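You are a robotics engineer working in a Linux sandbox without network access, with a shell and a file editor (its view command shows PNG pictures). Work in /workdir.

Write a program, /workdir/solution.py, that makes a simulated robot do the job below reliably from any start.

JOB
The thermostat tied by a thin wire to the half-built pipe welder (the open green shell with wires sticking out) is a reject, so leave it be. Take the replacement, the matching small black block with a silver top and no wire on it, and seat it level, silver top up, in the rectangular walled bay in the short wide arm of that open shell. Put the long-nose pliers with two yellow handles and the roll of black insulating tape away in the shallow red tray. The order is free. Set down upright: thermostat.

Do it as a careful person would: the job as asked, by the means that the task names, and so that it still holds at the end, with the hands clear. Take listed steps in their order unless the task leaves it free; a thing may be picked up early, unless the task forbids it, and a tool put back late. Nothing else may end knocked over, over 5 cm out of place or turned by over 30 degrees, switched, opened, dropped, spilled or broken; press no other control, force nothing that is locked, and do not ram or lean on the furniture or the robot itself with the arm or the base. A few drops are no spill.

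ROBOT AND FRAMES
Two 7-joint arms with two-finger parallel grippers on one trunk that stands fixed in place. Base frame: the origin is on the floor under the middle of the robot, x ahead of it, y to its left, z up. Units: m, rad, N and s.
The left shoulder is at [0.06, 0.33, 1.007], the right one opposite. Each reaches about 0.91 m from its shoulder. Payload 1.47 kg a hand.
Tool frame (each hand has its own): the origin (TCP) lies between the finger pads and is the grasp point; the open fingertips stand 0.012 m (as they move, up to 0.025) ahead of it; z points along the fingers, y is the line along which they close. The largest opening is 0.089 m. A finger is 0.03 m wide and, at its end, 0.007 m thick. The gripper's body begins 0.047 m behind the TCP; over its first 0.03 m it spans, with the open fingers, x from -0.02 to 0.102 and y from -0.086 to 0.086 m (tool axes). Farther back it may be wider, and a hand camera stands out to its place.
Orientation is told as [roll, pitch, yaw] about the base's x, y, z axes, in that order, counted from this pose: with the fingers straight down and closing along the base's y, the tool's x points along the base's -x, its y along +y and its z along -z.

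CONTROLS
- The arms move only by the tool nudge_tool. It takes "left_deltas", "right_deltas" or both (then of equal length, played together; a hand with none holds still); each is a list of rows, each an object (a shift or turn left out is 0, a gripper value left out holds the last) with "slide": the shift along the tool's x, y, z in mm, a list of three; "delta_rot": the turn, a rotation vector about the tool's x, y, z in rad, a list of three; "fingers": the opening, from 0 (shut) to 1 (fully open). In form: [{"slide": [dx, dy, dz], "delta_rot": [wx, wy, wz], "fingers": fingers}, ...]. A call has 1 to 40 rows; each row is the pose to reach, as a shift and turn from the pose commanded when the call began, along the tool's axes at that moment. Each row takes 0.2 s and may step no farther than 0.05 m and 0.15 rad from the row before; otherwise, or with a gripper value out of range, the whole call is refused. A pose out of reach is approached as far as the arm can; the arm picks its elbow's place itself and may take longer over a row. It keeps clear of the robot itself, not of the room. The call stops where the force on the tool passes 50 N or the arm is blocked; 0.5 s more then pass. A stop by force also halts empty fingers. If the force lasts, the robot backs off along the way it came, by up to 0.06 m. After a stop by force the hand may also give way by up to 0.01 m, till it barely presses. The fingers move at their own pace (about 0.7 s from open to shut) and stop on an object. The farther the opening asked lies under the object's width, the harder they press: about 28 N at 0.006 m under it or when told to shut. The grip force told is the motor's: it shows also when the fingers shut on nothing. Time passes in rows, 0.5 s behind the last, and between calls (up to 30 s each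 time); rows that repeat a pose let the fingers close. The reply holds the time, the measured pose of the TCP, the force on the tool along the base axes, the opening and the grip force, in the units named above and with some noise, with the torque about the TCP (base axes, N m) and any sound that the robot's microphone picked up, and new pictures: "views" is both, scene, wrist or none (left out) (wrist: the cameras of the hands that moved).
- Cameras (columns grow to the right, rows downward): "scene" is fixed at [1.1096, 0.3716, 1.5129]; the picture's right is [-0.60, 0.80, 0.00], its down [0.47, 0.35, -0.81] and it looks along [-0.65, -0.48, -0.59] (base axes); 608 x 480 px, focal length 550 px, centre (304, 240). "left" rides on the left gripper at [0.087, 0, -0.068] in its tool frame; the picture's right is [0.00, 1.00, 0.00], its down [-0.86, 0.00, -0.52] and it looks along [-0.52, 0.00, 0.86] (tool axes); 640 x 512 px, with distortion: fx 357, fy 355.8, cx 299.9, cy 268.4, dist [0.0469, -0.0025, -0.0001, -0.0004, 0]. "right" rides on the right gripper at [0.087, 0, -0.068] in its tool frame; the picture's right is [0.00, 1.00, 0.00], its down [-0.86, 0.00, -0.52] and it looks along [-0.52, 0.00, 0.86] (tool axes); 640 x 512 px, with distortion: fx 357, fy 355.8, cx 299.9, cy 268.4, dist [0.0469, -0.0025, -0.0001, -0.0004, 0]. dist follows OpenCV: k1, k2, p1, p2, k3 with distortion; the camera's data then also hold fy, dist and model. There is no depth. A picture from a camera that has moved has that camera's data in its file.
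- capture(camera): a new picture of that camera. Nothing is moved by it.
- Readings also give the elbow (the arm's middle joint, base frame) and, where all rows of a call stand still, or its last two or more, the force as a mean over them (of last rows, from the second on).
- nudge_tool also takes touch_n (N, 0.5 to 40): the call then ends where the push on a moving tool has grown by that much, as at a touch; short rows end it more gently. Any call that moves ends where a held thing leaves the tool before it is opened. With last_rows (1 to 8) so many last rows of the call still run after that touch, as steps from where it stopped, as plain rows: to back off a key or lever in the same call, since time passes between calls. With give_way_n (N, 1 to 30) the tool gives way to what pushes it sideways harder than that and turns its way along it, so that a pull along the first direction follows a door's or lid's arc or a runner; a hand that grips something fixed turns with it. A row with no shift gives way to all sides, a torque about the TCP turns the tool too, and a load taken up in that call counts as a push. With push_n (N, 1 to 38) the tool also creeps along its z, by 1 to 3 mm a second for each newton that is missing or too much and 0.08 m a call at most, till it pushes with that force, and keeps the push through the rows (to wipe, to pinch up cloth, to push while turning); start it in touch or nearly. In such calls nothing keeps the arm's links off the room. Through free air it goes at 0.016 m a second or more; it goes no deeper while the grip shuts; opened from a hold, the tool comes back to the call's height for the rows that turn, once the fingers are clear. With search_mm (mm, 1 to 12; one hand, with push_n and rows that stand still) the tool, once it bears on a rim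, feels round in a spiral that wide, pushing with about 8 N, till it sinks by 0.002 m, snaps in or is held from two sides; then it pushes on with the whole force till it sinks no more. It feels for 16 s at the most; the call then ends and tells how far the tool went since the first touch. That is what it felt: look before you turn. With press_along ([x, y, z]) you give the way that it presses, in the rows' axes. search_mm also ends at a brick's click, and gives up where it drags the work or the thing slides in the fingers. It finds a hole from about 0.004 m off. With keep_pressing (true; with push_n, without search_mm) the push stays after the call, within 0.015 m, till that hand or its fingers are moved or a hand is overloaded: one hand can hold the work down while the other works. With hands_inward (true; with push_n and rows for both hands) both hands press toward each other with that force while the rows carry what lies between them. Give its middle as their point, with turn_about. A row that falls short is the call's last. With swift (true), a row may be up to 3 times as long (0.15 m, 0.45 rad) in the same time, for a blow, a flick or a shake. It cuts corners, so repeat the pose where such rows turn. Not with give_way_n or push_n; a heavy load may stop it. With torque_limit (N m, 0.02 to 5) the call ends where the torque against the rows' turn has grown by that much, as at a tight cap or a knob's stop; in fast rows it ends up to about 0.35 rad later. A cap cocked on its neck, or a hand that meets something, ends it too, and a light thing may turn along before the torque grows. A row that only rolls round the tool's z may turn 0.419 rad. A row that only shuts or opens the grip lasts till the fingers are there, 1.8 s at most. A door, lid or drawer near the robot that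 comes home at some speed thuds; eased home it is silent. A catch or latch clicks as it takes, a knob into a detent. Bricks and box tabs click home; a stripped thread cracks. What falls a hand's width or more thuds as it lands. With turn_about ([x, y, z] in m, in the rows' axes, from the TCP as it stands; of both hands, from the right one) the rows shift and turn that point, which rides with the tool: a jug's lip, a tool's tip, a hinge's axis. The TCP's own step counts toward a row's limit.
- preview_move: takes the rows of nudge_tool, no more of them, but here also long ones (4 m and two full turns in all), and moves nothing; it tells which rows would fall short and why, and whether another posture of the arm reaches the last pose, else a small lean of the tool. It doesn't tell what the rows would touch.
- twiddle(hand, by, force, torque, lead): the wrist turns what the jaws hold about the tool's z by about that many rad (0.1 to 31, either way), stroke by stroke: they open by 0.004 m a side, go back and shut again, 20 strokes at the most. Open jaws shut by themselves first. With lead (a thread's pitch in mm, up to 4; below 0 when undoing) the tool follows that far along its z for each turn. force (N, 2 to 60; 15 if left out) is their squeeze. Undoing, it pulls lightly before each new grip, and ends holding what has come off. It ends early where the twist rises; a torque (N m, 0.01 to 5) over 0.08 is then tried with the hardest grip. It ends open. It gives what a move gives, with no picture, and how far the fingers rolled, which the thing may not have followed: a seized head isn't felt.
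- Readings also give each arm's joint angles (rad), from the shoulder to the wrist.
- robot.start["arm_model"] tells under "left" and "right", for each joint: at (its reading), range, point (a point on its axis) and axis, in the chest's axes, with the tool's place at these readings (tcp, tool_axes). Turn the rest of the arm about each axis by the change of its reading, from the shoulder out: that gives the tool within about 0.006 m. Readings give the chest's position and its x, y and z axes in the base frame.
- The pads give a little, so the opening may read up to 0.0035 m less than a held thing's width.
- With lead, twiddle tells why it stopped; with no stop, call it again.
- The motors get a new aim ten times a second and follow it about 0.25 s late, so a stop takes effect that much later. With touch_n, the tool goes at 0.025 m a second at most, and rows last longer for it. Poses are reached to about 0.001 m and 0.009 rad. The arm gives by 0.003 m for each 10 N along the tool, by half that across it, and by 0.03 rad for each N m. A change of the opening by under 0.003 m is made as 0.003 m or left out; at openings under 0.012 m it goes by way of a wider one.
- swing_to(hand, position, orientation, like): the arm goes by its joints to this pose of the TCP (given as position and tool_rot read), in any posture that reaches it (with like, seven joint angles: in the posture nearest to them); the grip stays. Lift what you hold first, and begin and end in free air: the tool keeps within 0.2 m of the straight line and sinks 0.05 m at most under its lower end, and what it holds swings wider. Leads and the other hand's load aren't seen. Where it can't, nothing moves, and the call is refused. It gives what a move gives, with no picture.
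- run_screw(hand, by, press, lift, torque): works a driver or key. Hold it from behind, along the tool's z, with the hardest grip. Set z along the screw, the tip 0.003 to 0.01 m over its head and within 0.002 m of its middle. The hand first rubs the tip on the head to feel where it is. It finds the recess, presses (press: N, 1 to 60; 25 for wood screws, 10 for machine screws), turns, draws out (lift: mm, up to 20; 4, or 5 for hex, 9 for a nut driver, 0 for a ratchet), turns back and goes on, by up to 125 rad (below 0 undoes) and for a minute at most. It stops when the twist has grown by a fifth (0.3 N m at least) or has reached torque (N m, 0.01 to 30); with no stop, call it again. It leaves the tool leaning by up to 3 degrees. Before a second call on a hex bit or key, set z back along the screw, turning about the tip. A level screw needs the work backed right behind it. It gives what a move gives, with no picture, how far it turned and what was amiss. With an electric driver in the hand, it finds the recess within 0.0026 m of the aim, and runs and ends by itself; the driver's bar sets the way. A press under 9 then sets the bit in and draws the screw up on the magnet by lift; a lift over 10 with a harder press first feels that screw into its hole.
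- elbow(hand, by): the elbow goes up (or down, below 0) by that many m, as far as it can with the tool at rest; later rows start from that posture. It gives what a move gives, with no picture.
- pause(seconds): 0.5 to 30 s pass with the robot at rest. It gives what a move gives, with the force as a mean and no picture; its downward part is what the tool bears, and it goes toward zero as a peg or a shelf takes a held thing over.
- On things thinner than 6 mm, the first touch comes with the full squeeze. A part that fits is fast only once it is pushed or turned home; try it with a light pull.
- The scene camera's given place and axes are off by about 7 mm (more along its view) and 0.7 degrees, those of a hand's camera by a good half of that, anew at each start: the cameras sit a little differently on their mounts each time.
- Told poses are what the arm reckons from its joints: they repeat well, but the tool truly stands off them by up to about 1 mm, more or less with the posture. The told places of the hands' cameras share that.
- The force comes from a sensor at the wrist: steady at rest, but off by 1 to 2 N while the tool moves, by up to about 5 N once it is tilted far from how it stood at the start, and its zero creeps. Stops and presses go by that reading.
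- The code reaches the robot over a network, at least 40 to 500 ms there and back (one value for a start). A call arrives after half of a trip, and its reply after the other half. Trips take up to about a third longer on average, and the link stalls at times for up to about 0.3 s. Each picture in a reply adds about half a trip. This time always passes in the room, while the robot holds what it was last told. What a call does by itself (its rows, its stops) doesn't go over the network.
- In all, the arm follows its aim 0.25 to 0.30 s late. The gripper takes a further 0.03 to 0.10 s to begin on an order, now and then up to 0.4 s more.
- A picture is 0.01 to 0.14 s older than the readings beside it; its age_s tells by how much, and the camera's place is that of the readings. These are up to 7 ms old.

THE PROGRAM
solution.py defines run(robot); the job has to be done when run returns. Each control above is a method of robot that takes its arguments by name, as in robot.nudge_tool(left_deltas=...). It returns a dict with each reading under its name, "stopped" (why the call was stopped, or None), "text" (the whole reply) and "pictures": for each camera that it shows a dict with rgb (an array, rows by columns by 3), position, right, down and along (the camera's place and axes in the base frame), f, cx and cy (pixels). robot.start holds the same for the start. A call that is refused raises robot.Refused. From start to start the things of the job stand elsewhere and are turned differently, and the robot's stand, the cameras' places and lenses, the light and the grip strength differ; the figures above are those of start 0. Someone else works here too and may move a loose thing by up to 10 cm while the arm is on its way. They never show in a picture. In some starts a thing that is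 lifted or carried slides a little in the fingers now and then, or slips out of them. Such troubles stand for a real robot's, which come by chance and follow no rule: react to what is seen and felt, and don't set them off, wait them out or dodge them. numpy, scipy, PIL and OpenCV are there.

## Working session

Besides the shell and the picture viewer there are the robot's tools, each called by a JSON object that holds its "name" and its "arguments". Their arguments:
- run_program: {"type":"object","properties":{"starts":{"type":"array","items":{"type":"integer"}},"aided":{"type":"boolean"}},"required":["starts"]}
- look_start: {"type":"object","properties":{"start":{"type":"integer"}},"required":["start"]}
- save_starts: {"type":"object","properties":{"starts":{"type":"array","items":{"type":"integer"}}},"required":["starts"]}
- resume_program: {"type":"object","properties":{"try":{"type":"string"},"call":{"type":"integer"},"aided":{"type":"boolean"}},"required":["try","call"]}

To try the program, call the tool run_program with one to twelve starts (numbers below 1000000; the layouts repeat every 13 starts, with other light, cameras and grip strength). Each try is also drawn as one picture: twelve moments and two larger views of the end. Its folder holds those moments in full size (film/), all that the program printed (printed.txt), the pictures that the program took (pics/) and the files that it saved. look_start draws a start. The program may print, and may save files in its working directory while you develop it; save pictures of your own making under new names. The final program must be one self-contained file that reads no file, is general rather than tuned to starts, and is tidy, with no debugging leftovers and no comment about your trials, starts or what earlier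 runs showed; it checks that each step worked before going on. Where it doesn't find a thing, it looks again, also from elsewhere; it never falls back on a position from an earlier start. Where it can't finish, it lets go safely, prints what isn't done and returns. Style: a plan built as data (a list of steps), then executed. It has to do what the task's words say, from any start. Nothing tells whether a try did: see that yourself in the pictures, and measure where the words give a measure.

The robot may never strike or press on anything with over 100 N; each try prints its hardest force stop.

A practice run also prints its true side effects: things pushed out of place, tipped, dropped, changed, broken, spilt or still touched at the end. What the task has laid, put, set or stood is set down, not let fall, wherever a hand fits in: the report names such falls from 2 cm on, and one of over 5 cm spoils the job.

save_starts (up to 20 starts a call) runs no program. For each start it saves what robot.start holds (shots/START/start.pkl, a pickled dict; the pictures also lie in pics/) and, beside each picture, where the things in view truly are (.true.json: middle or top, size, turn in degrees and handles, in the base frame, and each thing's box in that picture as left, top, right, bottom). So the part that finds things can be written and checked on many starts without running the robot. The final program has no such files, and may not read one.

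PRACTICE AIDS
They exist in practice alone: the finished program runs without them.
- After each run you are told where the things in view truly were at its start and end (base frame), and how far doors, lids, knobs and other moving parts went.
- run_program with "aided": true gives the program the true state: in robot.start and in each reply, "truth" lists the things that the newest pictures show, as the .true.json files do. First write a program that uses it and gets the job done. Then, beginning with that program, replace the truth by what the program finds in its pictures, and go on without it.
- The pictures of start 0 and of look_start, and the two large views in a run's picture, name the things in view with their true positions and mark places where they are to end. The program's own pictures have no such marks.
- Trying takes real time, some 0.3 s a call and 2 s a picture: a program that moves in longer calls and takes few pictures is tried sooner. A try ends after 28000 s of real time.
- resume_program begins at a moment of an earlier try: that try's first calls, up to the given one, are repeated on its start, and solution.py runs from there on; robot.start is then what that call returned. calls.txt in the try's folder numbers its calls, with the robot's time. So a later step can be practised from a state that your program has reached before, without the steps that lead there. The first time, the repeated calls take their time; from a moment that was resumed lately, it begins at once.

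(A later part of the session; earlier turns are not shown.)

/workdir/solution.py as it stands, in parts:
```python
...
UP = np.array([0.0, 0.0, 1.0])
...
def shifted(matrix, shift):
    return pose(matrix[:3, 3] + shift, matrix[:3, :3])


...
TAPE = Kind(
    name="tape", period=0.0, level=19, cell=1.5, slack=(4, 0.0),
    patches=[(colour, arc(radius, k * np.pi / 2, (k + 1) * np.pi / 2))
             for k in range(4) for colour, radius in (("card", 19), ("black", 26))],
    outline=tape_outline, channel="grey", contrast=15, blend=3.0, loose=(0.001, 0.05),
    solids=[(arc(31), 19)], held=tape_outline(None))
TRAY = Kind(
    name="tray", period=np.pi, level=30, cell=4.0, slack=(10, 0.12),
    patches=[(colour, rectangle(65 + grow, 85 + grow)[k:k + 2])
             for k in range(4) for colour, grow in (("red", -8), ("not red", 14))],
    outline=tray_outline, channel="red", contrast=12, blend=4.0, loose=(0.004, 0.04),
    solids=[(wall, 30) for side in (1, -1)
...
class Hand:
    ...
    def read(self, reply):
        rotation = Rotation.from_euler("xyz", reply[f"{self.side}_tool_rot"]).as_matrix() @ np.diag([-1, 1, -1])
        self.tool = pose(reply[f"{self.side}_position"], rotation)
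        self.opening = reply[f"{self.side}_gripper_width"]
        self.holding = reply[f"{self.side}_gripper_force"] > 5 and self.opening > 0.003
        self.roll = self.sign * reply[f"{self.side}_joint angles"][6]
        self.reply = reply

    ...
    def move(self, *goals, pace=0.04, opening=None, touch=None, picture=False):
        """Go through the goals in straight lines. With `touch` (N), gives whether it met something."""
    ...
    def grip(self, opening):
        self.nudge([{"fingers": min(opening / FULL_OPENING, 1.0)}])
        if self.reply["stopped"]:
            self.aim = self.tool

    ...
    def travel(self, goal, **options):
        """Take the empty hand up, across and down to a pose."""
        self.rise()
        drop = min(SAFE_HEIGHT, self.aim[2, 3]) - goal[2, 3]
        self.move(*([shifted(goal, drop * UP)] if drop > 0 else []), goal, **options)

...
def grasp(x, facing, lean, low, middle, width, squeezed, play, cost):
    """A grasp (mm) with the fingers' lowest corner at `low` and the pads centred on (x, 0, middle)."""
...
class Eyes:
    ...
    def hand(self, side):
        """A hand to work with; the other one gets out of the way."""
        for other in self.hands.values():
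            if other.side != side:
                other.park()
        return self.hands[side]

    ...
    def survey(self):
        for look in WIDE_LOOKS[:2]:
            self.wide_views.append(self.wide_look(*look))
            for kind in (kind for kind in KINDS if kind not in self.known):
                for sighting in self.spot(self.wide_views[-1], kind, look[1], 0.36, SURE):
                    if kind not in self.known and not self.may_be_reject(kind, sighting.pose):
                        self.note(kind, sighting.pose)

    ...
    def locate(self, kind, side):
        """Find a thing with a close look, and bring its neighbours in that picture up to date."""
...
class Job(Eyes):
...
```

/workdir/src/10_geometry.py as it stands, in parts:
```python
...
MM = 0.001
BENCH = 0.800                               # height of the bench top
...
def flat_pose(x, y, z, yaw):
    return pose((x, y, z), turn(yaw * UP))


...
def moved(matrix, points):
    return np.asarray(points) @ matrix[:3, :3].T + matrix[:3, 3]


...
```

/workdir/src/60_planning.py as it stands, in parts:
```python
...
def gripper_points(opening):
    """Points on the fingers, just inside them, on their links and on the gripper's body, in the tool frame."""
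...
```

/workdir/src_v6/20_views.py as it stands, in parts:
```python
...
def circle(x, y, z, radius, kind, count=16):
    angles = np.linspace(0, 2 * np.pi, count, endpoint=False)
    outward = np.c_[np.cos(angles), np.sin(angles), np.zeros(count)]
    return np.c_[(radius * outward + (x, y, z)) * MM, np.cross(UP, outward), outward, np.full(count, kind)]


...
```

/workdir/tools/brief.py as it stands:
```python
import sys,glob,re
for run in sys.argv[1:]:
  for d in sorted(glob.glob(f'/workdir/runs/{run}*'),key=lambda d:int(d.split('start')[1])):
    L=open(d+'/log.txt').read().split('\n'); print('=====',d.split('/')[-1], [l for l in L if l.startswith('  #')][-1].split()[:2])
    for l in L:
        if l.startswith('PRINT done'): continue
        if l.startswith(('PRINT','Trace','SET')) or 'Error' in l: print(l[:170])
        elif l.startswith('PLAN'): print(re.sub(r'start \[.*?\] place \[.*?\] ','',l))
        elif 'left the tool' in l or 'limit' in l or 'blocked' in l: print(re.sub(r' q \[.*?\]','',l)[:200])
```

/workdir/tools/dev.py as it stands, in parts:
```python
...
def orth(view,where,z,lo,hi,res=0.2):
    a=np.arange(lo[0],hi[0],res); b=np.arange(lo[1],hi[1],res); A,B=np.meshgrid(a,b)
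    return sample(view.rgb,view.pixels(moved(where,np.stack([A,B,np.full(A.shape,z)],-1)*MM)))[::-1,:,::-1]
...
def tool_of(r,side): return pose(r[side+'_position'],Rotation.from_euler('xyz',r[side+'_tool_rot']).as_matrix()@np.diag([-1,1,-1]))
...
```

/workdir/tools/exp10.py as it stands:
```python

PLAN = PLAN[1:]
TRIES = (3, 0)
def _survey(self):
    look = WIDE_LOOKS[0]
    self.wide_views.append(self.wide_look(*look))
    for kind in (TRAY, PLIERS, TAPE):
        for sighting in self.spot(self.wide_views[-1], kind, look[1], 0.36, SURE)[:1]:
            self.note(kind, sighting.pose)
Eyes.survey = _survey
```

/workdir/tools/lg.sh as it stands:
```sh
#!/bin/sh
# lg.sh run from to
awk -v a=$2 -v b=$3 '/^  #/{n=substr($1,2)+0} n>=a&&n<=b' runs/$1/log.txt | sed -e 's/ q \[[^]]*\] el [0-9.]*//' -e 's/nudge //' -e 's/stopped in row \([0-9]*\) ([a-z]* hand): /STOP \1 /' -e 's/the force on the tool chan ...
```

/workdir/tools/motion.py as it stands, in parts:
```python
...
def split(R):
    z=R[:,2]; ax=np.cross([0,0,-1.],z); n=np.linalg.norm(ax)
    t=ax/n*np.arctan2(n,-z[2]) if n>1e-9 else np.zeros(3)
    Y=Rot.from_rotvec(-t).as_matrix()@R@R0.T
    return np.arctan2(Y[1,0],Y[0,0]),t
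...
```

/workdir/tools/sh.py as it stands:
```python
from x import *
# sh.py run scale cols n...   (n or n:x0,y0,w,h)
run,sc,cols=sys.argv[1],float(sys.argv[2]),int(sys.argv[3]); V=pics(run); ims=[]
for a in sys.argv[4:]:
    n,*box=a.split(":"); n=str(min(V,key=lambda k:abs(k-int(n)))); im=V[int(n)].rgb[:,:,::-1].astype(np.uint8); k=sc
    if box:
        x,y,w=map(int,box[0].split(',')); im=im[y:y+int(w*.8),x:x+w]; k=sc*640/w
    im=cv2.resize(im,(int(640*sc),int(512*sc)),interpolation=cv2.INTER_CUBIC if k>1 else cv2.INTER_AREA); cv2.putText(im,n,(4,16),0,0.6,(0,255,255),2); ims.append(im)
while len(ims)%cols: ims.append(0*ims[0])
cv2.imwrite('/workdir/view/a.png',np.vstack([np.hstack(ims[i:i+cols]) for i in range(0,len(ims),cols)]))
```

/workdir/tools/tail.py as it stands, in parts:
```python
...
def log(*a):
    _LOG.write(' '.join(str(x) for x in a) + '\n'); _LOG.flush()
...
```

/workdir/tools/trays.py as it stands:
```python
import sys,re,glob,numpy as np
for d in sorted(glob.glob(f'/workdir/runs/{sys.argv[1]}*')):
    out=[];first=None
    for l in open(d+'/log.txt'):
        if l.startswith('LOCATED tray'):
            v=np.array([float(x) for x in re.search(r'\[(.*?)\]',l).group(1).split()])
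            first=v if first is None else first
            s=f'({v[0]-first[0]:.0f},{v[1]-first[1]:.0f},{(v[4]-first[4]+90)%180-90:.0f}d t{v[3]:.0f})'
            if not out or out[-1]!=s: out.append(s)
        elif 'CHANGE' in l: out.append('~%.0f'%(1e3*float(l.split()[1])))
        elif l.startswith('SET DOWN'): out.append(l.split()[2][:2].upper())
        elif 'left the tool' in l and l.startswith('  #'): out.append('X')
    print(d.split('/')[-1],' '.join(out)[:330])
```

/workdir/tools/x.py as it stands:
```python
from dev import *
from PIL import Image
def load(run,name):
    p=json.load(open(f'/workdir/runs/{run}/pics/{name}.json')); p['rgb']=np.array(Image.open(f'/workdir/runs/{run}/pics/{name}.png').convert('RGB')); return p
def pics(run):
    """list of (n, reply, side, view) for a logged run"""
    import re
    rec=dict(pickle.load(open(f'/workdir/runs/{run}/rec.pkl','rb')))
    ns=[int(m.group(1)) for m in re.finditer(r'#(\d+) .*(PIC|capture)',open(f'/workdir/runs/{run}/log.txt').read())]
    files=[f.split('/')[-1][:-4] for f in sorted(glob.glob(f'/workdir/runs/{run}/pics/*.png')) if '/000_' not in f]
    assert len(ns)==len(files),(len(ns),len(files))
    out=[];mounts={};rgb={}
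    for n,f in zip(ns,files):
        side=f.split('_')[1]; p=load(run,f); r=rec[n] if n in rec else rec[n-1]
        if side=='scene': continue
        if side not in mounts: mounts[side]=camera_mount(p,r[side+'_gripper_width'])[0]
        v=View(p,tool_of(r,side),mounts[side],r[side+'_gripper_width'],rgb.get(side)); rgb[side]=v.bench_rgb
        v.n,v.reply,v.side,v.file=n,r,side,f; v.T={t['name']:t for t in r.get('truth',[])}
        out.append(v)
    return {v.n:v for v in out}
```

```bash
cd /workdir; python tools/brief.py 039 | cut -c1-175; python tools/trays.py 039
```

```text
===== 039_start314 ['#76', '234.5']
PRINT MODE 2
PLAN tape right Tray cost 14.6 pads [ 0.  0. 11.] open 78 lean 6>6 tilt 0>1 gaps pick 74.6 place 3.0 body 6.4 12.9s
SET DOWN tape off [ 0.4 -0.2  0.9  1.8 -2.1  2.7] tips 3.2
PRINT put the insulating tape in the red tray: the tray is no longer where it was; looking again
PLAN tape right Tray cost 15.5 pads [ 0.  0. 11.] open 78 lean 6>12 tilt 7>2 gaps pick 76.5 place 4.4 body 5.0 16.6s
SET DOWN tape off [ 0.7 -0.8  6.   4.2 -1.  -1.7] tips 9.7
PLAN pair of pliers right Tray cost 11.0 pads [-55.    0.    4.5] open 61 lean 39>39 tilt 0>2 gaps pick 52.7 place 11.0 body 2.2 3.4s
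PRINT put the long-nose pliers in the red tray: the fingers did not close on the pair of pliers; looking again
PLAN pair of pliers right Tray cost 11.6 pads [-55.    0.    4.5] open 61 lean 39>40 tilt 0>2 gaps pick 69.4 place 12.1 body 2.2 3.2s
SET DOWN pair of pliers off [ 0.5  0.5  6.4  1.7 -0.3  3.2] tips 7.8
===== 039_start317 ['#49', '143.5']
PRINT MODE 1
PLAN tape right Tray cost 22.4 pads [ 0.  0. 11.] open 78 lean 13>11 tilt 1>1 gaps pick 56.2 place 5.0 body 5.0 13.5s
SET DOWN tape off [ 0.3 -0.7  2.  -3.7  3.1  0.4] tips 5.4
PLAN pair of pliers right Tray cost 18.7 pads [-55.    0.    4.5] open 61 lean 39>39 tilt 0>14 gaps pick 48.0 place 6.3 body 3.2 3.5s
SET DOWN pair of pliers off [-0.2  0.4 -0.5  0.2  0.9  0.4] tips 1.8
===== 039_start322 ['#49', '157.6']
PRINT MODE 1
PLAN tape right Tray cost 33.1 pads [ 0.  0. 11.] open 78 lean 38>37 tilt 0>3 gaps pick 87.9 place 2.8 body 7.4 11.1s
SET DOWN tape off [ 0.5  0.3  0.9  0.4 -0.5 -1.9] tips 1.4
PLAN pair of pliers right Tray cost 19.0 pads [-55.    0.    4.5] open 61 lean 39>38 tilt 0>13 gaps pick 31.2 place 8.8 body 3.2 2.9s
SET DOWN pair of pliers off [ 0.1 -0.8 -1.4 -3.4 -3.   0.9] tips 0.5
===== 039_start323 ['#55', '151.7']
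PRINT MODE 2
PLAN tape right Tray cost 22.7 pads [ 0.   0.  13.8] open 78 lean 51>50 tilt 1>1 gaps pick 6.9 place 4.8 body 5.0 11.5s
SET DOWN tape off [ 1.1 -0.8  2.3 -0.7 -3.1 -3.6] tips 8.6
PLAN pair of pliers right Tray cost 7.4 pads [-62.    0.    4.5] open 61 lean 39>38 tilt 0>1 gaps pick 7.0 place 8.1 body 5.0 3.3s
SET DOWN pair of pliers off [ 0.6  0.1  1.8  3.4  1.1 -3.8] tips 2.7
===== 039_start324 ['#58', '151.7']
PRINT MODE 0
PLAN tape right Tray cost 33.0 pads [ 0.   0.  13.8] open 78 lean 38>36 tilt 0>5 gaps pick 89.1 place 2.7 body 6.6 10.8s
SET DOWN tape off [0.2 0.  0.1 3.  1.5 4.6] tips 7.5
PLAN pair of pliers right Tray cost 21.5 pads [-55.    0.    4.5] open 61 lean 21>19 tilt 0>22 gaps pick 85.4 place 4.2 body 2.8 3.2s
PRINT put the long-nose pliers in the red tray: the fingers did not close on the pair of pliers; looking again
PLAN pair of pliers right Tray cost 22.0 pads [-55.    0.    4.5] open 61 lean 21>19 tilt 0>23 gaps pick 110.8 place 3.0 body 3.2 3.0s
SET DOWN pair of pliers off [ 0.6 -0.7 -0.6 -1.8 -2.6  0.1] tips 1.9
===== 039_start337 ['#85', '230.4']
PRINT MODE 2
PLAN tape right Tray cost 24.9 pads [ 0.   0.  13.8] open 78 lean 25>21 tilt 0>5 gaps pick 84.7 place 1.0 body 8.4 10.8s
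SET DOWN tape off [ 0.2 -0.1  0.8 -2.4 -3.1  1.5] tips 7.9
PRINT put the insulating tape in the red tray: the tape has slid too far in the fingers; looking again
PLAN tape right Tray cost 24.8 pads [ 0.   0.  13.8] open 78 lean 32>29 tilt 0>5 gaps pick 86.7 place 3.0 body 9.6 9.2s
SET DOWN tape off [ 0.7 -0.1  1.2 -1.1 -3.5 -1.5] tips 9.8
PLAN pair of pliers right Tray cost 10.5 pads [-62.    0.    4.5] open 61 lean 39>37 tilt 0>3 gaps pick 92.6 place 5.9 body 4.2 2.8s
PRINT put the long-nose pliers in the red tray: the fingers did not close on the pair of pliers; looking again
PLAN pair of pliers right Tray cost 9.8 pads [-62.    0.    4.5] open 61 lean 40>37 tilt 2>3 gaps pick 84.2 place 6.8 body 3.6 2.9s
SET DOWN pair of pliers off [-0.1  0.3  0.8  0.2 -3.7 -2.5] tips 0.8
039_start314 (0,0,0d t1) TA (11,35,-34d t2) TA ~0 (12,36,-34d t2) PA ~17 ~0 (12,36,-34d t2)
039_start317 (0,0,0d t1) TA ~0 (-0,0,-0d t0) PA ~10 ~0 (-1,1,-0d t0) (-1,0,-0d t0)
039_start322 (0,0,0d t2) TA ~92 ~0 (-1,1,1d t2) PA ~1 (-1,2,1d t1) (-1,1,1d t1)
039_start323 (0,0,0d t1) TA ~131 ~0 (-0,0,0d t1) PA ~15 ~77 ~1 ~0 (0,0,0d t0) (-0,0,0d t0) (-0,-0,0d t0)
039_start324 (0,0,0d t5) TA ~0 (0,0,0d t4) PA ~1 (1,1,0d t2)
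039_start337 (0,0,0d t5) TA (-0,-0,0d t5) TA ~192 ~304 ~50 ~124 ~148 ~25 ~0 (0,2,0d t3) (1,2,0d t3) (0,2,0d t3) PA ~0 (1,2,0d t2) (1,1,0d t2)
```

View /workdir/runs/039_start314/film.png

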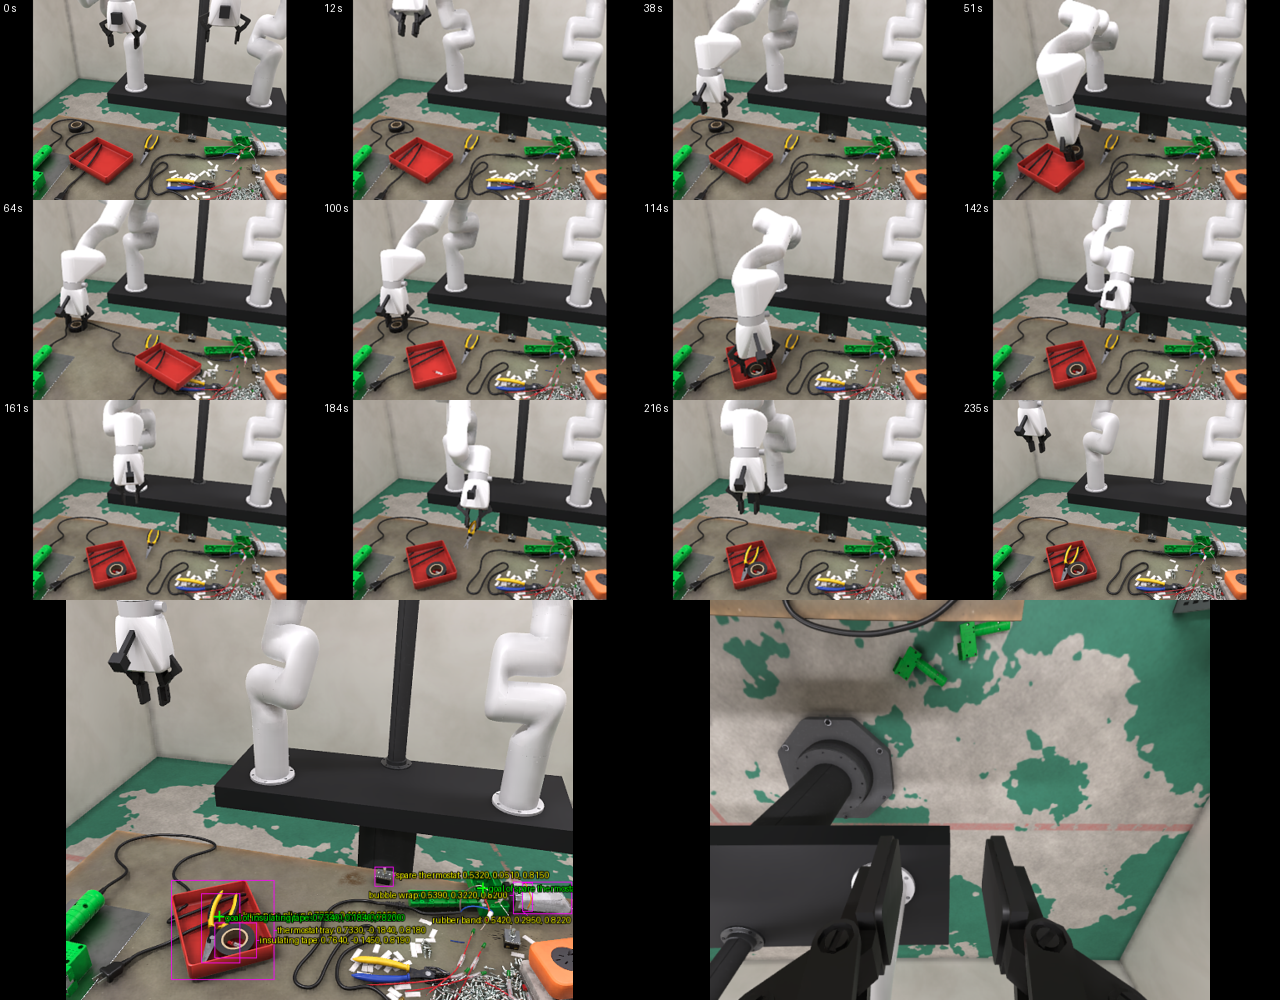

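```bash
cd /workdir; tools/lg.sh 039_start314 3 17 190 | cut -c1-190; cd tools; python sh.py 039_start314 0.62 3 2 3 4 8 9 14
```

```text
  #3 17.4 r n=7 [0.6625, -0.2278, 0.9952] w 0.036 0.1 F [0.2, 0.0, 0.0]  PIC 
    spot tray r=0.03 0.3s 0.97*0.98 [ 721.2 -219.4  801.3    0.9  160.7]
    spot pair of pliers r=0.025 0.3s 0.98*0.89 [646.5 -89.5 800.    0.1  -2. ]
LOCATED tray [ 721.2 -219.4  801.3    0.9  160.7] TRUE [0.722, -0.22, 0.817] yaw -19.0 tilt 2 [0.8, 0.834]
  #4 20.4 r n=7 [0.5623, -0.2928, 1.2003] w 0.036 0.0 F [0.2, 0.3, 0.2]  PIC 
    spot tape r=0.25 0.2s 0.58*0.71 [ 566.4 -398.9  800.     0.2   -0. ]
  #5 23.3 r n=8 [0.5069, -0.3908, 0.9454] w 0.036 0.1 F [0.0, 0.0, 0.3]  PIC 
    spot tape r=0.03 0.1s 0.97*1.00 [ 568.7 -399.9  799.2    0.1    0. ]
LOCATED tape [ 568.7 -399.9  799.2    0.1    0. ] TRUE [0.569, -0.4, 0.809] yaw -118.0 tilt 0 [0.8, 0.819]
PLAN tape right Tray cost 14.6 pads [ 0.  0. 11.] open 78 lean 6>6 tilt 0>1 start [ 568.7 -399.9  799.2    0.1    0. ] place [ 722.5 -173.3  803.     0.9  100.7] gaps pick 74.6 place 3.0 bod
  #6 38.1 r n=4 [0.5653, -0.3997, 0.8789] w 0.0784 0.1 F [0.2, -0.2, 0.4]  PIC 
    refit tape support 0.99 moved [ -0.1  -0.1  -0.6 -14.5  -9.    0. ] TRUE [0.569, -0.4, 0.809] yaw -118.0 tilt 0 [0.8, 0.819]
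  #7 39.6 r n=2 [0.5669, -0.3985, 0.8537] w 0.0784 0.0 F [-0.5, -0.2, 0.2]   
  #8 41.8 r n=7 [0.5668, -0.3997, 0.8233] w 0.0784 0.0 F [0.4, -0.4, 0.4] touch  
  #9 43.6 r n=1 [0.5668, -0.3995, 0.8236] w 0.062 27.8 F [0.3, -0.2, 0.1]   
  #10 45.9 r n=7 [0.567, -0.3993, 0.8697] w 0.062 28.1 F [0.1, -0.5, 0.0]  PIC 
    held tape support 0.96 moved [-0.2  0.1  0.4  0.7 25.5 15.1] at [ 568.3 -399.6  845.2    1.2    0.9] 0.1s TRUE [0.569, -0.4, 0.856] yaw -118.0 tilt 0 [0.846, 0.865]
  #11 51.0 r n=20 [0.7223, -0.175, 0.8691] w 0.062 27.5 F [-0.2, -0.3, -0.1]  PIC 
    held tape support 0.92 moved [-0.2 -0.1 -0.4  1.7 13.7 24.3] at [ 722.5 -173.8  844.2    1.4  101.9] 0.0s TRUE [0.722, -0.173, 0.855] yaw -19.0 tilt 1 [0.845, 0.865]
    refit tray support 0.40 moved [-6.6  3.4  0.4  1.3  1.1 29.9] TRUE [0.762, -0.235, 0.817] yaw -18.0 tilt 2 [0.8, 0.834]
  #12 52.5 r n=2 [0.7222, -0.175, 0.8693] w 0.062 27.9 F [-0.3, -0.3, 0.0]  PIC 
  #13 58.9 r n=27 [0.5673, -0.3989, 0.8682] w 0.062 27.8 F [0.3, -0.4, 0.0]   
  #14 61.9 r n=10 [0.5671, -0.3996, 0.8312] w 0.062 27.4 F [0.0, -0.3, -0.1] touch  
  #15 64.2 r n=6 [0.5671, -0.3997, 0.8244] w 0.062 27.8 F [0.1, -0.1, 0.4] touch  STOP 6 touch
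SET DOWN tape off [ 0.4 -0.2  0.9  1.8 -2.1  2.7] tips 3.2
  #16 65.4 r n=1 [0.5673, -0.3995, 0.8244] w 0.066 0.0 F [0.3, 0.0, 0.2]   
PRINT put the insulating tape in the red tray: the tray is no longer where it was; looking again
  #17 67.2 r n=5 [0.5672, -0.3996, 0.8851] w 0.066 0.2 F [-0.2, -0.2, 0.1]    heard: thud, thud
```

View /workdir/view/a.png

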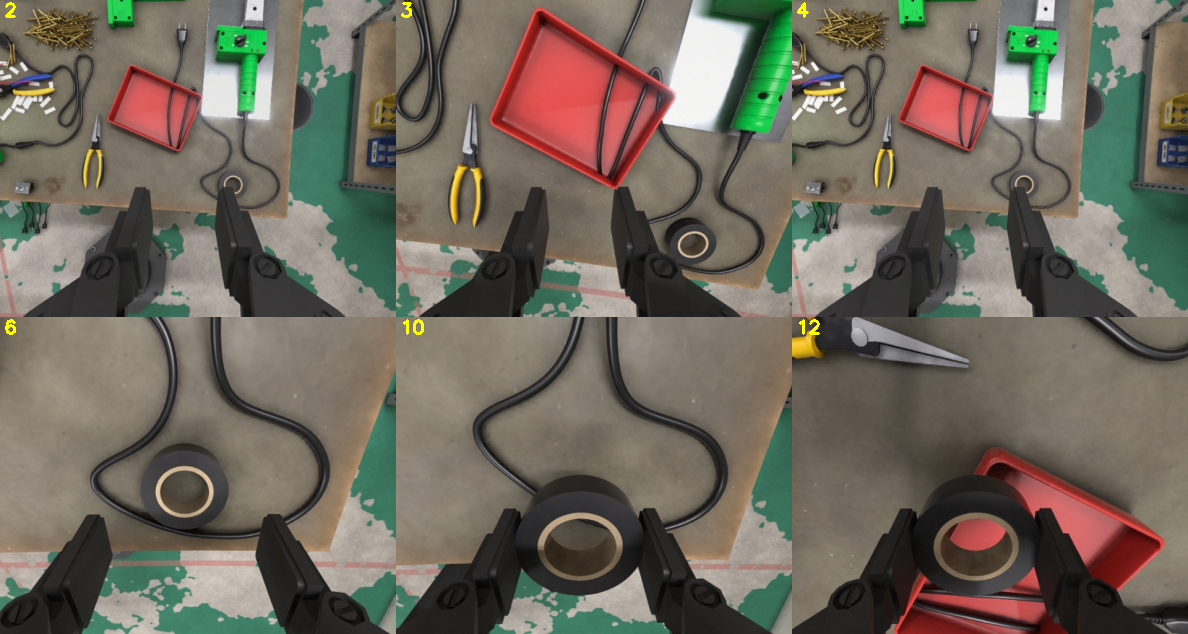

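```bash
cd /workdir/tools; cat > p4.py <<'EOF'
from x import *
import sys
rows=[]
for run,a,b,c in eval(sys.argv[1]):
    V=pics(run); rec=dict(pickle.load(open(f'/workdir/runs/{run}/rec.pkl','rb'))); r=rec[b]; tool=tool_of(r,'right')
    C=flat_pose(*tool[:2,3],BENCH,0); ims=[]
    for n in (a,c):
        im=np.ascontiguousarray(orth(V[n],C,3.5,(-90,-90),(90,90),0.4).clip(0,255).astype(np.uint8))
        P=moved(tool,gripper_points(r['right_gripper_width'])); P=P[P[:,2]<BENCH+0.016]
        for p in P:
            q=(p-C[:3,3])/MM; cv2.circle(im,(int((q[0]+90)/.4),int((90-q[1])/.4)),2,(0,255,0) if q[2]>8 else (0,0,255),-1)
        cv2.circle(im,(225,225),int(31/.4),(255,255,0),1); cv2.putText(im,f'{run} {n}',(4,16),0,.5,(0,255,255),1)
        ims.append(im)
    rows.append(np.hstack(ims))
cv2.imwrite('/workdir/view/a.png',np.vstack(rows))
EOF
grep -n "PLAN tape" -A12 ../runs/034_start301/log.txt | grep "#" | cut -c1-90 | head -7; python p4.py "[('039_start314',6,8,10)]"; cd ..; for r in 012_start28 015_start28 021_start28 026_start106 034_start301; do python tools/trays.py $r | cut -c1-150; grep -m1 "PLAN tape" runs/$r/log.txt | cut -c1-100; done
```

```text
60-  #26 92.6 nudge r n=4 [0.5655, -0.3986, 0.8794] w 0.0781 0.0 F [0.7, -0.4, -0.6] q [0.
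62-  #27 93.8 nudge r n=2 [0.5673, -0.3991, 0.8538] w 0.0781 0.0 F [0.8, -0.4, -0.8] q [0.
63-  #28 95.6 nudge r n=6 [0.5675, -0.399, 0.8244] w 0.0781 0.2 F [0.8, -0.2, -0.9] q [0.6
64-  #29 97.4 nudge r n=1 [0.5673, -0.3991, 0.8243] w 0.0605 28.1 F [0.9, -0.3, -0.8] q [0
65-  #30 99.5 nudge r n=7 [0.5671, -0.3995, 0.8685] w 0.0605 28.0 F [0.5, -0.2, -1.0] q [0
67-  #31 103.3 nudge r n=15 [0.7174, -0.1653, 0.8677] w 0.0605 27.7 F [0.2, -0.8, -1.4] q 
70-  #32 105.8 nudge r n=8 [0.7177, -0.1659, 0.8392] w 0.0605 27.8 F [0.5, -0.4, -0.8] q [
012_start28 TH (0,0,0d t1) TA (-1,5,-7d t1) (-1,6,-7d t1) PL (-1,6,-7d t1) X (-0,5,-7d t1) PL (-1,5,-7d t1) PL (-0,5,-7d t2) PL (-4,4,-6d t2) (-4,3,-6
PLAN tape right Tray cost 7.3 pads [ 0.  0. 11.] open 78 lean 13 start [ 568.1 -399.9  799.3    0.2 
015_start28 TH (0,0,0d t1) TA (2,-1,-0d t1) (2,-1,-0d t0) PL (2,-2,-1d t0) (3,-1,-1d t0) (2,-1,-1d t0)
PLAN tape right Tray cost 6.7 pads [ 0.  0. 11.] open 78 lean 13 start [ 568.4 -399.7  799.3    0.2 
021_start28 TH TH (0,0,0d t1) TA (2,16,-12d t2) (2,16,-12d t1) PL (2,16,-12d t2) (3,16,-12d t2)
PLAN tape right Tray cost 7.3 pads [ 0.  0. 11.] open 78 lean 13 start [ 569.2 -399.8  799.5    0.1 
026_start106 TH TH (0,0,0d t1) TA (2,2,1d t1) X (6,2,-1d t1) (7,11,-3d t1) PL (7,11,-3d t1) PL (10,11,-2d t2)
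PLAN tape right Tray cost 6.7 pads [ 0.   0.  13.8] open 78 lean 6>7 tilt 0>1 start [ 569.6 -400.1  
034_start301 TH TH (0,0,0d t1) TA ~4 ~0 (-0,0,0d t0) (0,0,0d t0) PA ~137 ~0 (0,0,-0d t0)
PLAN tape right Tray cost 7.8 pads [ 0.  0. 11.] open 78 lean 6>7 tilt 0>1 start [ 569.1 -400.   799
```

View /workdir/view/a.png

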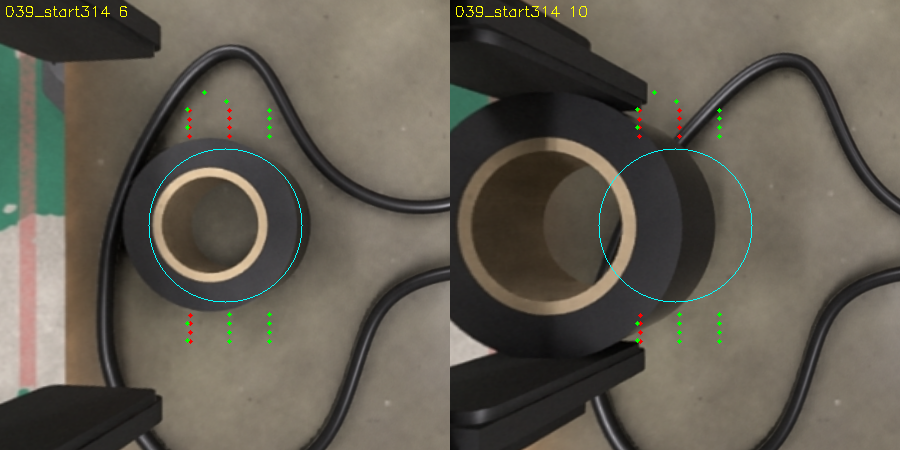

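```bash
cd /workdir; cat > tools/exp12.py <<'EOF'

def _probe(hand, tag, wait=2.0):
    hand.read(hand.robot.pause(seconds=wait))
    r = hand.robot.capture(camera='scene')
    T = {t['name']: t for t in r['truth']}
    g = lambda n: (np.round(1e3 * np.array(T[n].get('centre'))).astype(int).tolist(), T[n].get('yaw')) if n in T else None
    log('PROBE', tag, 'tray', g('thermostat tray'), 'flex', g('finished welder flex'), 'plug', g('finished welder plug'))
def _run(robot):
    job = Job(robot); hand = job.hand('right')
    _probe(hand, 'start', 0.5); _probe(hand, 'start+5', 5)
    job.survey(); job.locate(TRAY, 'right'); job.locate(TAPE, 'right')
    _probe(hand, 'looked')
    where = job.known[TAPE]
    tool = flat_pose(*where[:2, 3], BENCH, 0) @ grasp(0, 0, 0.11, 3, 11, 62, 62, 8, 0).tool
    hand.travel(shifted(tool, 0.04 * UP), opening=0.078); _probe(hand, 'hover')
    hand.move(shifted(tool, 0.009 * UP), pace=0.005); _probe(hand, 'tips12')
    hand.grip(0); _probe(hand, 'gripped')
    hand.move(shifted(tool, 0.05 * UP), pace=0.008); _probe(hand, 'lifted'); _probe(hand, 'lifted+', 5)
    hand.move(shifted(tool, 0.0095 * UP), pace=0.004); hand.grip(0.078); _probe(hand, 'released')
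    hand.move(tool, pace=0.005); _probe(hand, 'tips3'); _probe(hand, 'tips3+', 5)
    hand.grip(0); _probe(hand, 'gripped')
    hand.move(shifted(tool, 0.04 * UP), pace=0.008); _probe(hand, 'lifted'); _probe(hand, 'lifted+', 8)
EOF
cat src/*.py tools/tail.py tools/exp10.py tools/exp12.py > solution.py; python -m py_compile solution.py
```

```text
(no output)
```

{"name": "run_program", "arguments": {"starts": [314,327,340], "aided": true}}

```text
start 314: the program ran to its end; ended at 98 s after 42 calls; force stops 0; side effects: tape is still touched; picture: runs/040_start314/film.png
truly, at the start (base frame, m): spare thermostat middle [0.532, 0.051, 0.815], turned -93.0 degrees; thermostat bay of the half-built welder top [0.532, 0.229, 0.802], turned -73.0 degrees; long-nose pliers middle [0.621, -0.081, 0.805], turned 179.0 degrees; thermostat tray middle [0.722, -0.22, 0.817], turned -19.0 degrees; insulating tape middle [0.569, -0.4, 0.809], turned -118.0 degrees; long-nose pliers moving arm middle [0.593, -0.102, 0.805], turned to 0.0 degrees (shut 0.0, open -14.0); cord brown core middle [0.561, 0.207, 0.822]; short red lamp lead middle [0.565, 0.247, 0.826]; short lead sleeve middle [0.569, 0.255, 0.829], turned -23.0 degrees; half-built pipe welder middle [0.539, 0.222, 0.82], turned -73.0 degrees; finished welder flex middle [0.659, -0.351, 0.806]; rubber band middle [0.541, 0.295, 0.822]; long red lamp lead middle [0.602, 0.216, 0.825]; cord blue core middle [0.609, 0.197, 0.823]; splice sleeve middle [0.618, 0.213, 0.827], turned -23.0 degrees; bubble wrap middle [0.538, 0.322, 0.82], its own corners [[0.542, 0.369, 0.817], [0.562, 0.295, 0.827], [0.58, 0.283, 0.826], [0.55, 0.365, 0.809]], 44% lying open
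truly, at the end (base frame, m): spare thermostat middle [0.532, 0.051, 0.815], turned -93.0 degrees; thermostat bay of the half-built welder top [0.532, 0.229, 0.802], turned -73.0 degrees; long-nose pliers middle [0.621, -0.081, 0.805], turned 179.0 degrees; thermostat tray middle [0.722, -0.22, 0.817], turned -19.0 degrees; insulating tape middle [0.569, -0.4, 0.849], turned -118.0 degrees; finished welder flex middle [0.659, -0.351, 0.806]; finished pipe welder middle [0.846, -0.39, 0.823], turned 180.0 degrees; finished welder dial middle [0.866, -0.387, 0.853], turned to 0.0 degrees (shut 0.0, open 240.0); steel test plate middle [0.86, -0.398, 0.801], turned -90.0 degrees; long-nose pliers moving arm middle [0.593, -0.102, 0.805], turned to 0.0 degrees (shut 0.0, open -14.0); rubber band middle [0.536, 0.521, 0.814]; bubble wrap middle [0.544, 0.497, 0.813], its own corners [[0.548, 0.451, 0.819], [0.512, 0.519, 0.822], [0.505, 0.514, 0.808], [0.542, 0.451, 0.808]], 39% lying open; wrapped heating plate middle [0.545, 0.504, 0.811], turned 118.0 degrees; bubble wrap middle [0.538, 0.322, 0.82], its own corners [[0.542, 0.369, 0.817], [0.562, 0.295, 0.827], [0.58, 0.283, 0.826], [0.55, 0.365, 0.809]], 44% lying open; steel stand foot middle [0.572, 0.423, 0.809], turned -63.0 degrees; taped sheet of dot stickers middle [0.487, 0.41, 0.768], its own corners [[0.477, 0.43, 0.748], [0.477, 0.39, 0.748], [0.498, 0.39, 0.788], [0.498, 0.43, 0.788]], 53% lying open
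truly, parts that move: long-nose pliers moving arm turns from 0 (shut) to -14 (open) degrees: 0 at the start, 0 to 0 on the way, 0 at the end; finished welder dial turns from 0 (shut) to 240 (open) degrees: 0 at the start, 0 to 0 on the way, 0 at the end

start 327: the program ran to its end; ended at 88 s after 41 calls; force stops 0; side effects: tape is still touched; picture: runs/040_start327/film.png
truly, at the start (base frame, m): spare thermostat middle [0.532, 0.051, 0.815], turned -93.0 degrees; thermostat bay of the half-built welder top [0.532, 0.229, 0.802], turned -73.0 degrees; long-nose pliers middle [0.621, -0.081, 0.805], turned 179.0 degrees; thermostat tray middle [0.725, -0.214, 0.817], turned -28.0 degrees; insulating tape middle [0.569, -0.4, 0.809], turned -118.0 degrees; finished welder flex middle [0.654, -0.348, 0.806]; long-nose pliers moving arm middle [0.593, -0.102, 0.805], turned to 0.0 degrees (shut 0.0, open -14.0); cord brown core middle [0.561, 0.207, 0.822]; short red lamp lead middle [0.565, 0.247, 0.826]; short lead sleeve middle [0.569, 0.255, 0.829], turned -23.0 degrees; half-built pipe welder middle [0.539, 0.222, 0.82], turned -73.0 degrees; long red lamp lead middle [0.602, 0.216, 0.825]; rubber band middle [0.541, 0.295, 0.822]; cord blue core middle [0.609, 0.197, 0.823]; splice sleeve middle [0.618, 0.213, 0.827], turned -23.0 degrees; cord grommet middle [0.616, 0.106, 0.808], turned -76.0 degrees
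truly, at the end (base frame, m): spare thermostat middle [0.532, 0.051, 0.815], turned -93.0 degrees; thermostat bay of the half-built welder top [0.532, 0.229, 0.802], turned -73.0 degrees; long-nose pliers middle [0.621, -0.081, 0.805], turned 179.0 degrees; thermostat tray middle [0.725, -0.214, 0.817], turned -28.0 degrees; insulating tape middle [0.569, -0.4, 0.849], turned -114.0 degrees; finished welder flex middle [0.654, -0.348, 0.806]; finished pipe welder middle [0.846, -0.39, 0.823], turned 180.0 degrees; finished welder dial middle [0.866, -0.387, 0.853], turned to 0.0 degrees (shut 0.0, open 240.0); steel test plate middle [0.86, -0.398, 0.801], turned -90.0 degrees; long-nose pliers moving arm middle [0.593, -0.102, 0.805], turned to 0.0 degrees (shut 0.0, open -14.0); rubber band middle [0.536, 0.521, 0.814]; bubble wrap middle [0.544, 0.497, 0.813], its own corners [[0.548, 0.451, 0.819], [0.512, 0.519, 0.822], [0.505, 0.514, 0.808], [0.542, 0.451, 0.808]], 39% lying open; wrapped heating plate middle [0.545, 0.504, 0.811], turned 118.0 degrees; bubble wrap middle [0.538, 0.322, 0.82], its own corners [[0.542, 0.369, 0.817], [0.562, 0.295, 0.827], [0.58, 0.283, 0.826], [0.55, 0.365, 0.809]], 44% lying open; steel stand foot middle [0.572, 0.423, 0.809], turned -63.0 degrees; taped sheet of dot stickers middle [0.487, 0.41, 0.768], its own corners [[0.477, 0.43, 0.748], [0.477, 0.39, 0.748], [0.498, 0.39, 0.788], [0.498, 0.43, 0.788]], 53% lying open
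truly, parts that move: long-nose pliers moving arm turns from 0 (shut) to -14 (open) degrees: 0 at the start, 0 to 0 on the way, 0 at the end; finished welder dial turns from 0 (shut) to 240 (open) degrees: 0 at the start, 0 to 0 on the way, 0 at the end

start 340: the program ran to its end; ended at 88 s after 41 calls; force stops 0; side effects: tape is still touched; picture: runs/040_start340/film.png
truly, at the start (base frame, m): spare thermostat middle [0.532, 0.051, 0.815], turned -93.0 degrees; thermostat bay of the half-built welder top [0.532, 0.229, 0.802], turned -73.0 degrees; long-nose pliers middle [0.621, -0.081, 0.805], turned 179.0 degrees; thermostat tray middle [0.718, -0.213, 0.817], turned -20.0 degrees; insulating tape middle [0.569, -0.4, 0.809], turned -118.0 degrees; long-nose pliers moving arm middle [0.593, -0.102, 0.805], turned to 0.0 degrees (shut 0.0, open -14.0); cord brown core middle [0.561, 0.207, 0.822]; short red lamp lead middle [0.565, 0.247, 0.826]; short lead sleeve middle [0.569, 0.255, 0.829], turned -23.0 degrees; half-built pipe welder middle [0.539, 0.222, 0.82], turned -73.0 degrees; long red lamp lead middle [0.602, 0.216, 0.825]; cord blue core middle [0.609, 0.197, 0.823]; finished welder flex middle [0.657, -0.348, 0.806]; rubber band middle [0.541, 0.295, 0.822]; cord grommet middle [0.616, 0.106, 0.808], turned -76.0 degrees; splice sleeve middle [0.618, 0.213, 0.827], turned -23.0 degrees
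truly, at the end (base frame, m): spare thermostat middle [0.532, 0.051, 0.815], turned -93.0 degrees; thermostat bay of the half-built welder top [0.532, 0.229, 0.802], turned -73.0 degrees; long-nose pliers middle [0.621, -0.081, 0.805], turned 179.0 degrees; thermostat tray middle [0.718, -0.213, 0.817], turned -20.0 degrees; insulating tape middle [0.569, -0.399, 0.85], turned -118.0 degrees; finished welder flex middle [0.657, -0.348, 0.806]; finished pipe welder middle [0.846, -0.39, 0.823], turned 180.0 degrees; finished welder dial middle [0.866, -0.387, 0.853], turned to 0.0 degrees (shut 0.0, open 240.0); steel test plate middle [0.86, -0.398, 0.801], turned -90.0 degrees; long-nose pliers moving arm middle [0.593, -0.102, 0.805], turned to 0.0 degrees (shut 0.0, open -14.0); rubber band middle [0.536, 0.521, 0.814]; bubble wrap middle [0.544, 0.497, 0.813], its own corners [[0.548, 0.451, 0.819], [0.512, 0.519, 0.822], [0.505, 0.514, 0.808], [0.542, 0.451, 0.808]], 39% lying open; wrapped heating plate middle [0.545, 0.504, 0.811], turned 118.0 degrees; bubble wrap middle [0.538, 0.322, 0.82], its own corners [[0.542, 0.369, 0.817], [0.562, 0.295, 0.827], [0.58, 0.283, 0.826], [0.55, 0.365, 0.809]], 44% lying open; steel stand foot middle [0.572, 0.423, 0.809], turned -63.0 degrees; taped sheet of dot stickers middle [0.487, 0.41, 0.768], its own corners [[0.477, 0.43, 0.748], [0.477, 0.39, 0.748], [0.498, 0.39, 0.788], [0.498, 0.43, 0.788]], 53% lying open
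truly, parts that move: long-nose pliers moving arm turns from 0 (shut) to -14 (open) degrees: 0 at the start, 0 to 0 on the way, 0 at the end; finished welder dial turns from 0 (shut) to 240 (open) degrees: 0 at the start, 0 to 0 on the way, 0 at the end
```

```bash
cd /workdir; for d in runs/040*; do echo $d; grep PROBE $d/log.txt | cut -c7-; done
```

```text
runs/040_start314
start tray ([722, -220, 817], -19.0) flex None plug None
start+5 tray ([722, -220, 817], -19.0) flex None plug None
looked tray ([722, -220, 817], -19.0) flex ([659, -351, 806], None) plug None
hover tray ([722, -220, 817], -19.0) flex ([659, -351, 806], None) plug None
tips12 tray ([722, -220, 817], -19.0) flex ([659, -351, 806], None) plug None
gripped tray ([722, -220, 817], -19.0) flex ([659, -351, 806], None) plug None
lifted tray ([722, -220, 817], -19.0) flex ([659, -351, 806], None) plug None
lifted+ tray ([722, -220, 817], -19.0) flex ([659, -351, 806], None) plug None
released tray ([722, -220, 817], -19.0) flex ([659, -351, 806], None) plug None
tips3 tray ([722, -220, 817], -19.0) flex ([659, -351, 806], None) plug None
tips3+ tray ([722, -220, 817], -19.0) flex ([659, -351, 806], None) plug None
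gripped tray ([722, -220, 817], -19.0) flex ([659, -351, 806], None) plug None
lifted tray ([722, -220, 817], -19.0) flex ([659, -351, 806], None) plug None
lifted+ tray ([722, -220, 817], -19.0) flex ([659, -351, 806], None) plug None
runs/040_start327
start tray ([725, -214, 817], -28.0) flex ([654, -348, 806], None) plug None
start+5 tray ([725, -214, 817], -28.0) flex ([654, -348, 806], None) plug None
looked tray ([725, -214, 817], -28.0) flex ([654, -348, 806], None) plug None
hover tray ([725, -214, 817], -28.0) flex ([654, -348, 806], None) plug None
tips12 tray ([725, -214, 817], -28.0) flex ([654, -348, 806], None) plug None
gripped tray ([725, -214, 817], -28.0) flex ([654, -348, 806], None) plug None
lifted tray ([725, -214, 817], -28.0) flex ([654, -348, 806], None) plug None
lifted+ tray ([725, -214, 817], -28.0) flex ([654, -348, 806], None) plug None
released tray ([725, -214, 817], -28.0) flex ([654, -348, 806], None) plug None
tips3 tray ([725, -214, 817], -28.0) flex ([654, -348, 806], None) plug None
tips3+ tray ([725, -214, 817], -28.0) flex ([654, -348, 806], None) plug None
gripped tray ([725, -214, 817], -28.0) flex ([654, -348, 806], None) plug None
lifted tray ([725, -214, 817], -28.0) flex ([654, -348, 806], None) plug None
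lifted+ tray ([725, -214, 817], -28.0) flex ([654, -348, 806], None) plug None
runs/040_start340
start tray ([718, -213, 817], -20.0) flex None plug None
start+5 tray ([718, -213, 817], -20.0) flex None plug None
looked tray ([718, -213, 817], -20.0) flex ([657, -348, 806], None) plug None
hover tray ([718, -213, 817], -20.0) flex ([657, -348, 806], None) plug None
tips12 tray ([718, -213, 817], -20.0) flex ([657, -348, 806], None) plug None
gripped tray ([718, -213, 817], -20.0) flex ([657, -348, 806], None) plug None
lifted tray ([718, -213, 817], -20.0) flex ([657, -348, 806], None) plug None
lifted+ tray ([718, -213, 817], -20.0) flex ([657, -348, 806], None) plug None
released tray ([718, -213, 817], -20.0) flex ([657, -348, 806], None) plug None
tips3 tray ([718, -213, 817], -20.0) flex ([657, -348, 806], None) plug None
tips3+ tray ([718, -213, 817], -20.0) flex ([657, -348, 806], None) plug None
gripped tray ([718, -213, 817], -20.0) flex ([657, -348, 806], None) plug None
lifted tray ([718, -213, 817], -20.0) flex ([657, -348, 806], None) plug None
lifted+ tray ([718, -213, 817], -20.0) flex ([657, -348, 806], None) plug None
```

```bash
cd /workdir/tools; cat > p5.py <<'EOF'
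from x import *
import re
ims=[]
for run in ('012_start28','015_start28','021_start28','026_start106','034_start301','039_start314'):
    V=pics(run); rec=dict(pickle.load(open(f'/workdir/runs/{run}/rec.pkl','rb')))
    L=open(f'/workdir/runs/{run}/log.txt').read().split('\n'); i=[k for k,l in enumerate(L) if l.startswith('PLAN tape')][0]
    ns=[(int(l.split()[0][1:]),l) for l in L[i:] if l.startswith('  #')]
    p=[n for n,l in ns if 'PIC' in l][:2]; b=[n for n,l in ns if 'touch' in l][0]
    r=rec[b]; tool=tool_of(r,'right'); C=flat_pose(.569,-.4,BENCH,0)
    A,B=[orth(V[n],C,3.5,(-70,-90),(130,90),0.5) for n in p]
    im=np.ascontiguousarray(np.dstack([A.mean(2),B.mean(2),B.mean(2)]).clip(0,160)*1.59).astype(np.uint8)
    for rr in (r,rec[b+1]):
      P=moved(tool_of(rr,'right'),gripper_points(rr['right_gripper_width'])); P=P[P[:,2]<BENCH+0.012]
      for q in (P-C[:3,3])/MM: cv2.circle(im,(int((q[0]+70)/.5),int((90-q[1])/.5)),2,(0,255,0) if q[2]>7.5 else (0,0,255),-1)
    cv2.putText(im,run,(4,16),0,.5,(0,255,255),1); ims.append(im)
cv2.imwrite('/workdir/view/a.png',np.vstack([np.hstack(ims[:3]),np.hstack(ims[3:])]))
EOF
python p5.py
```

```text
(no output)
```

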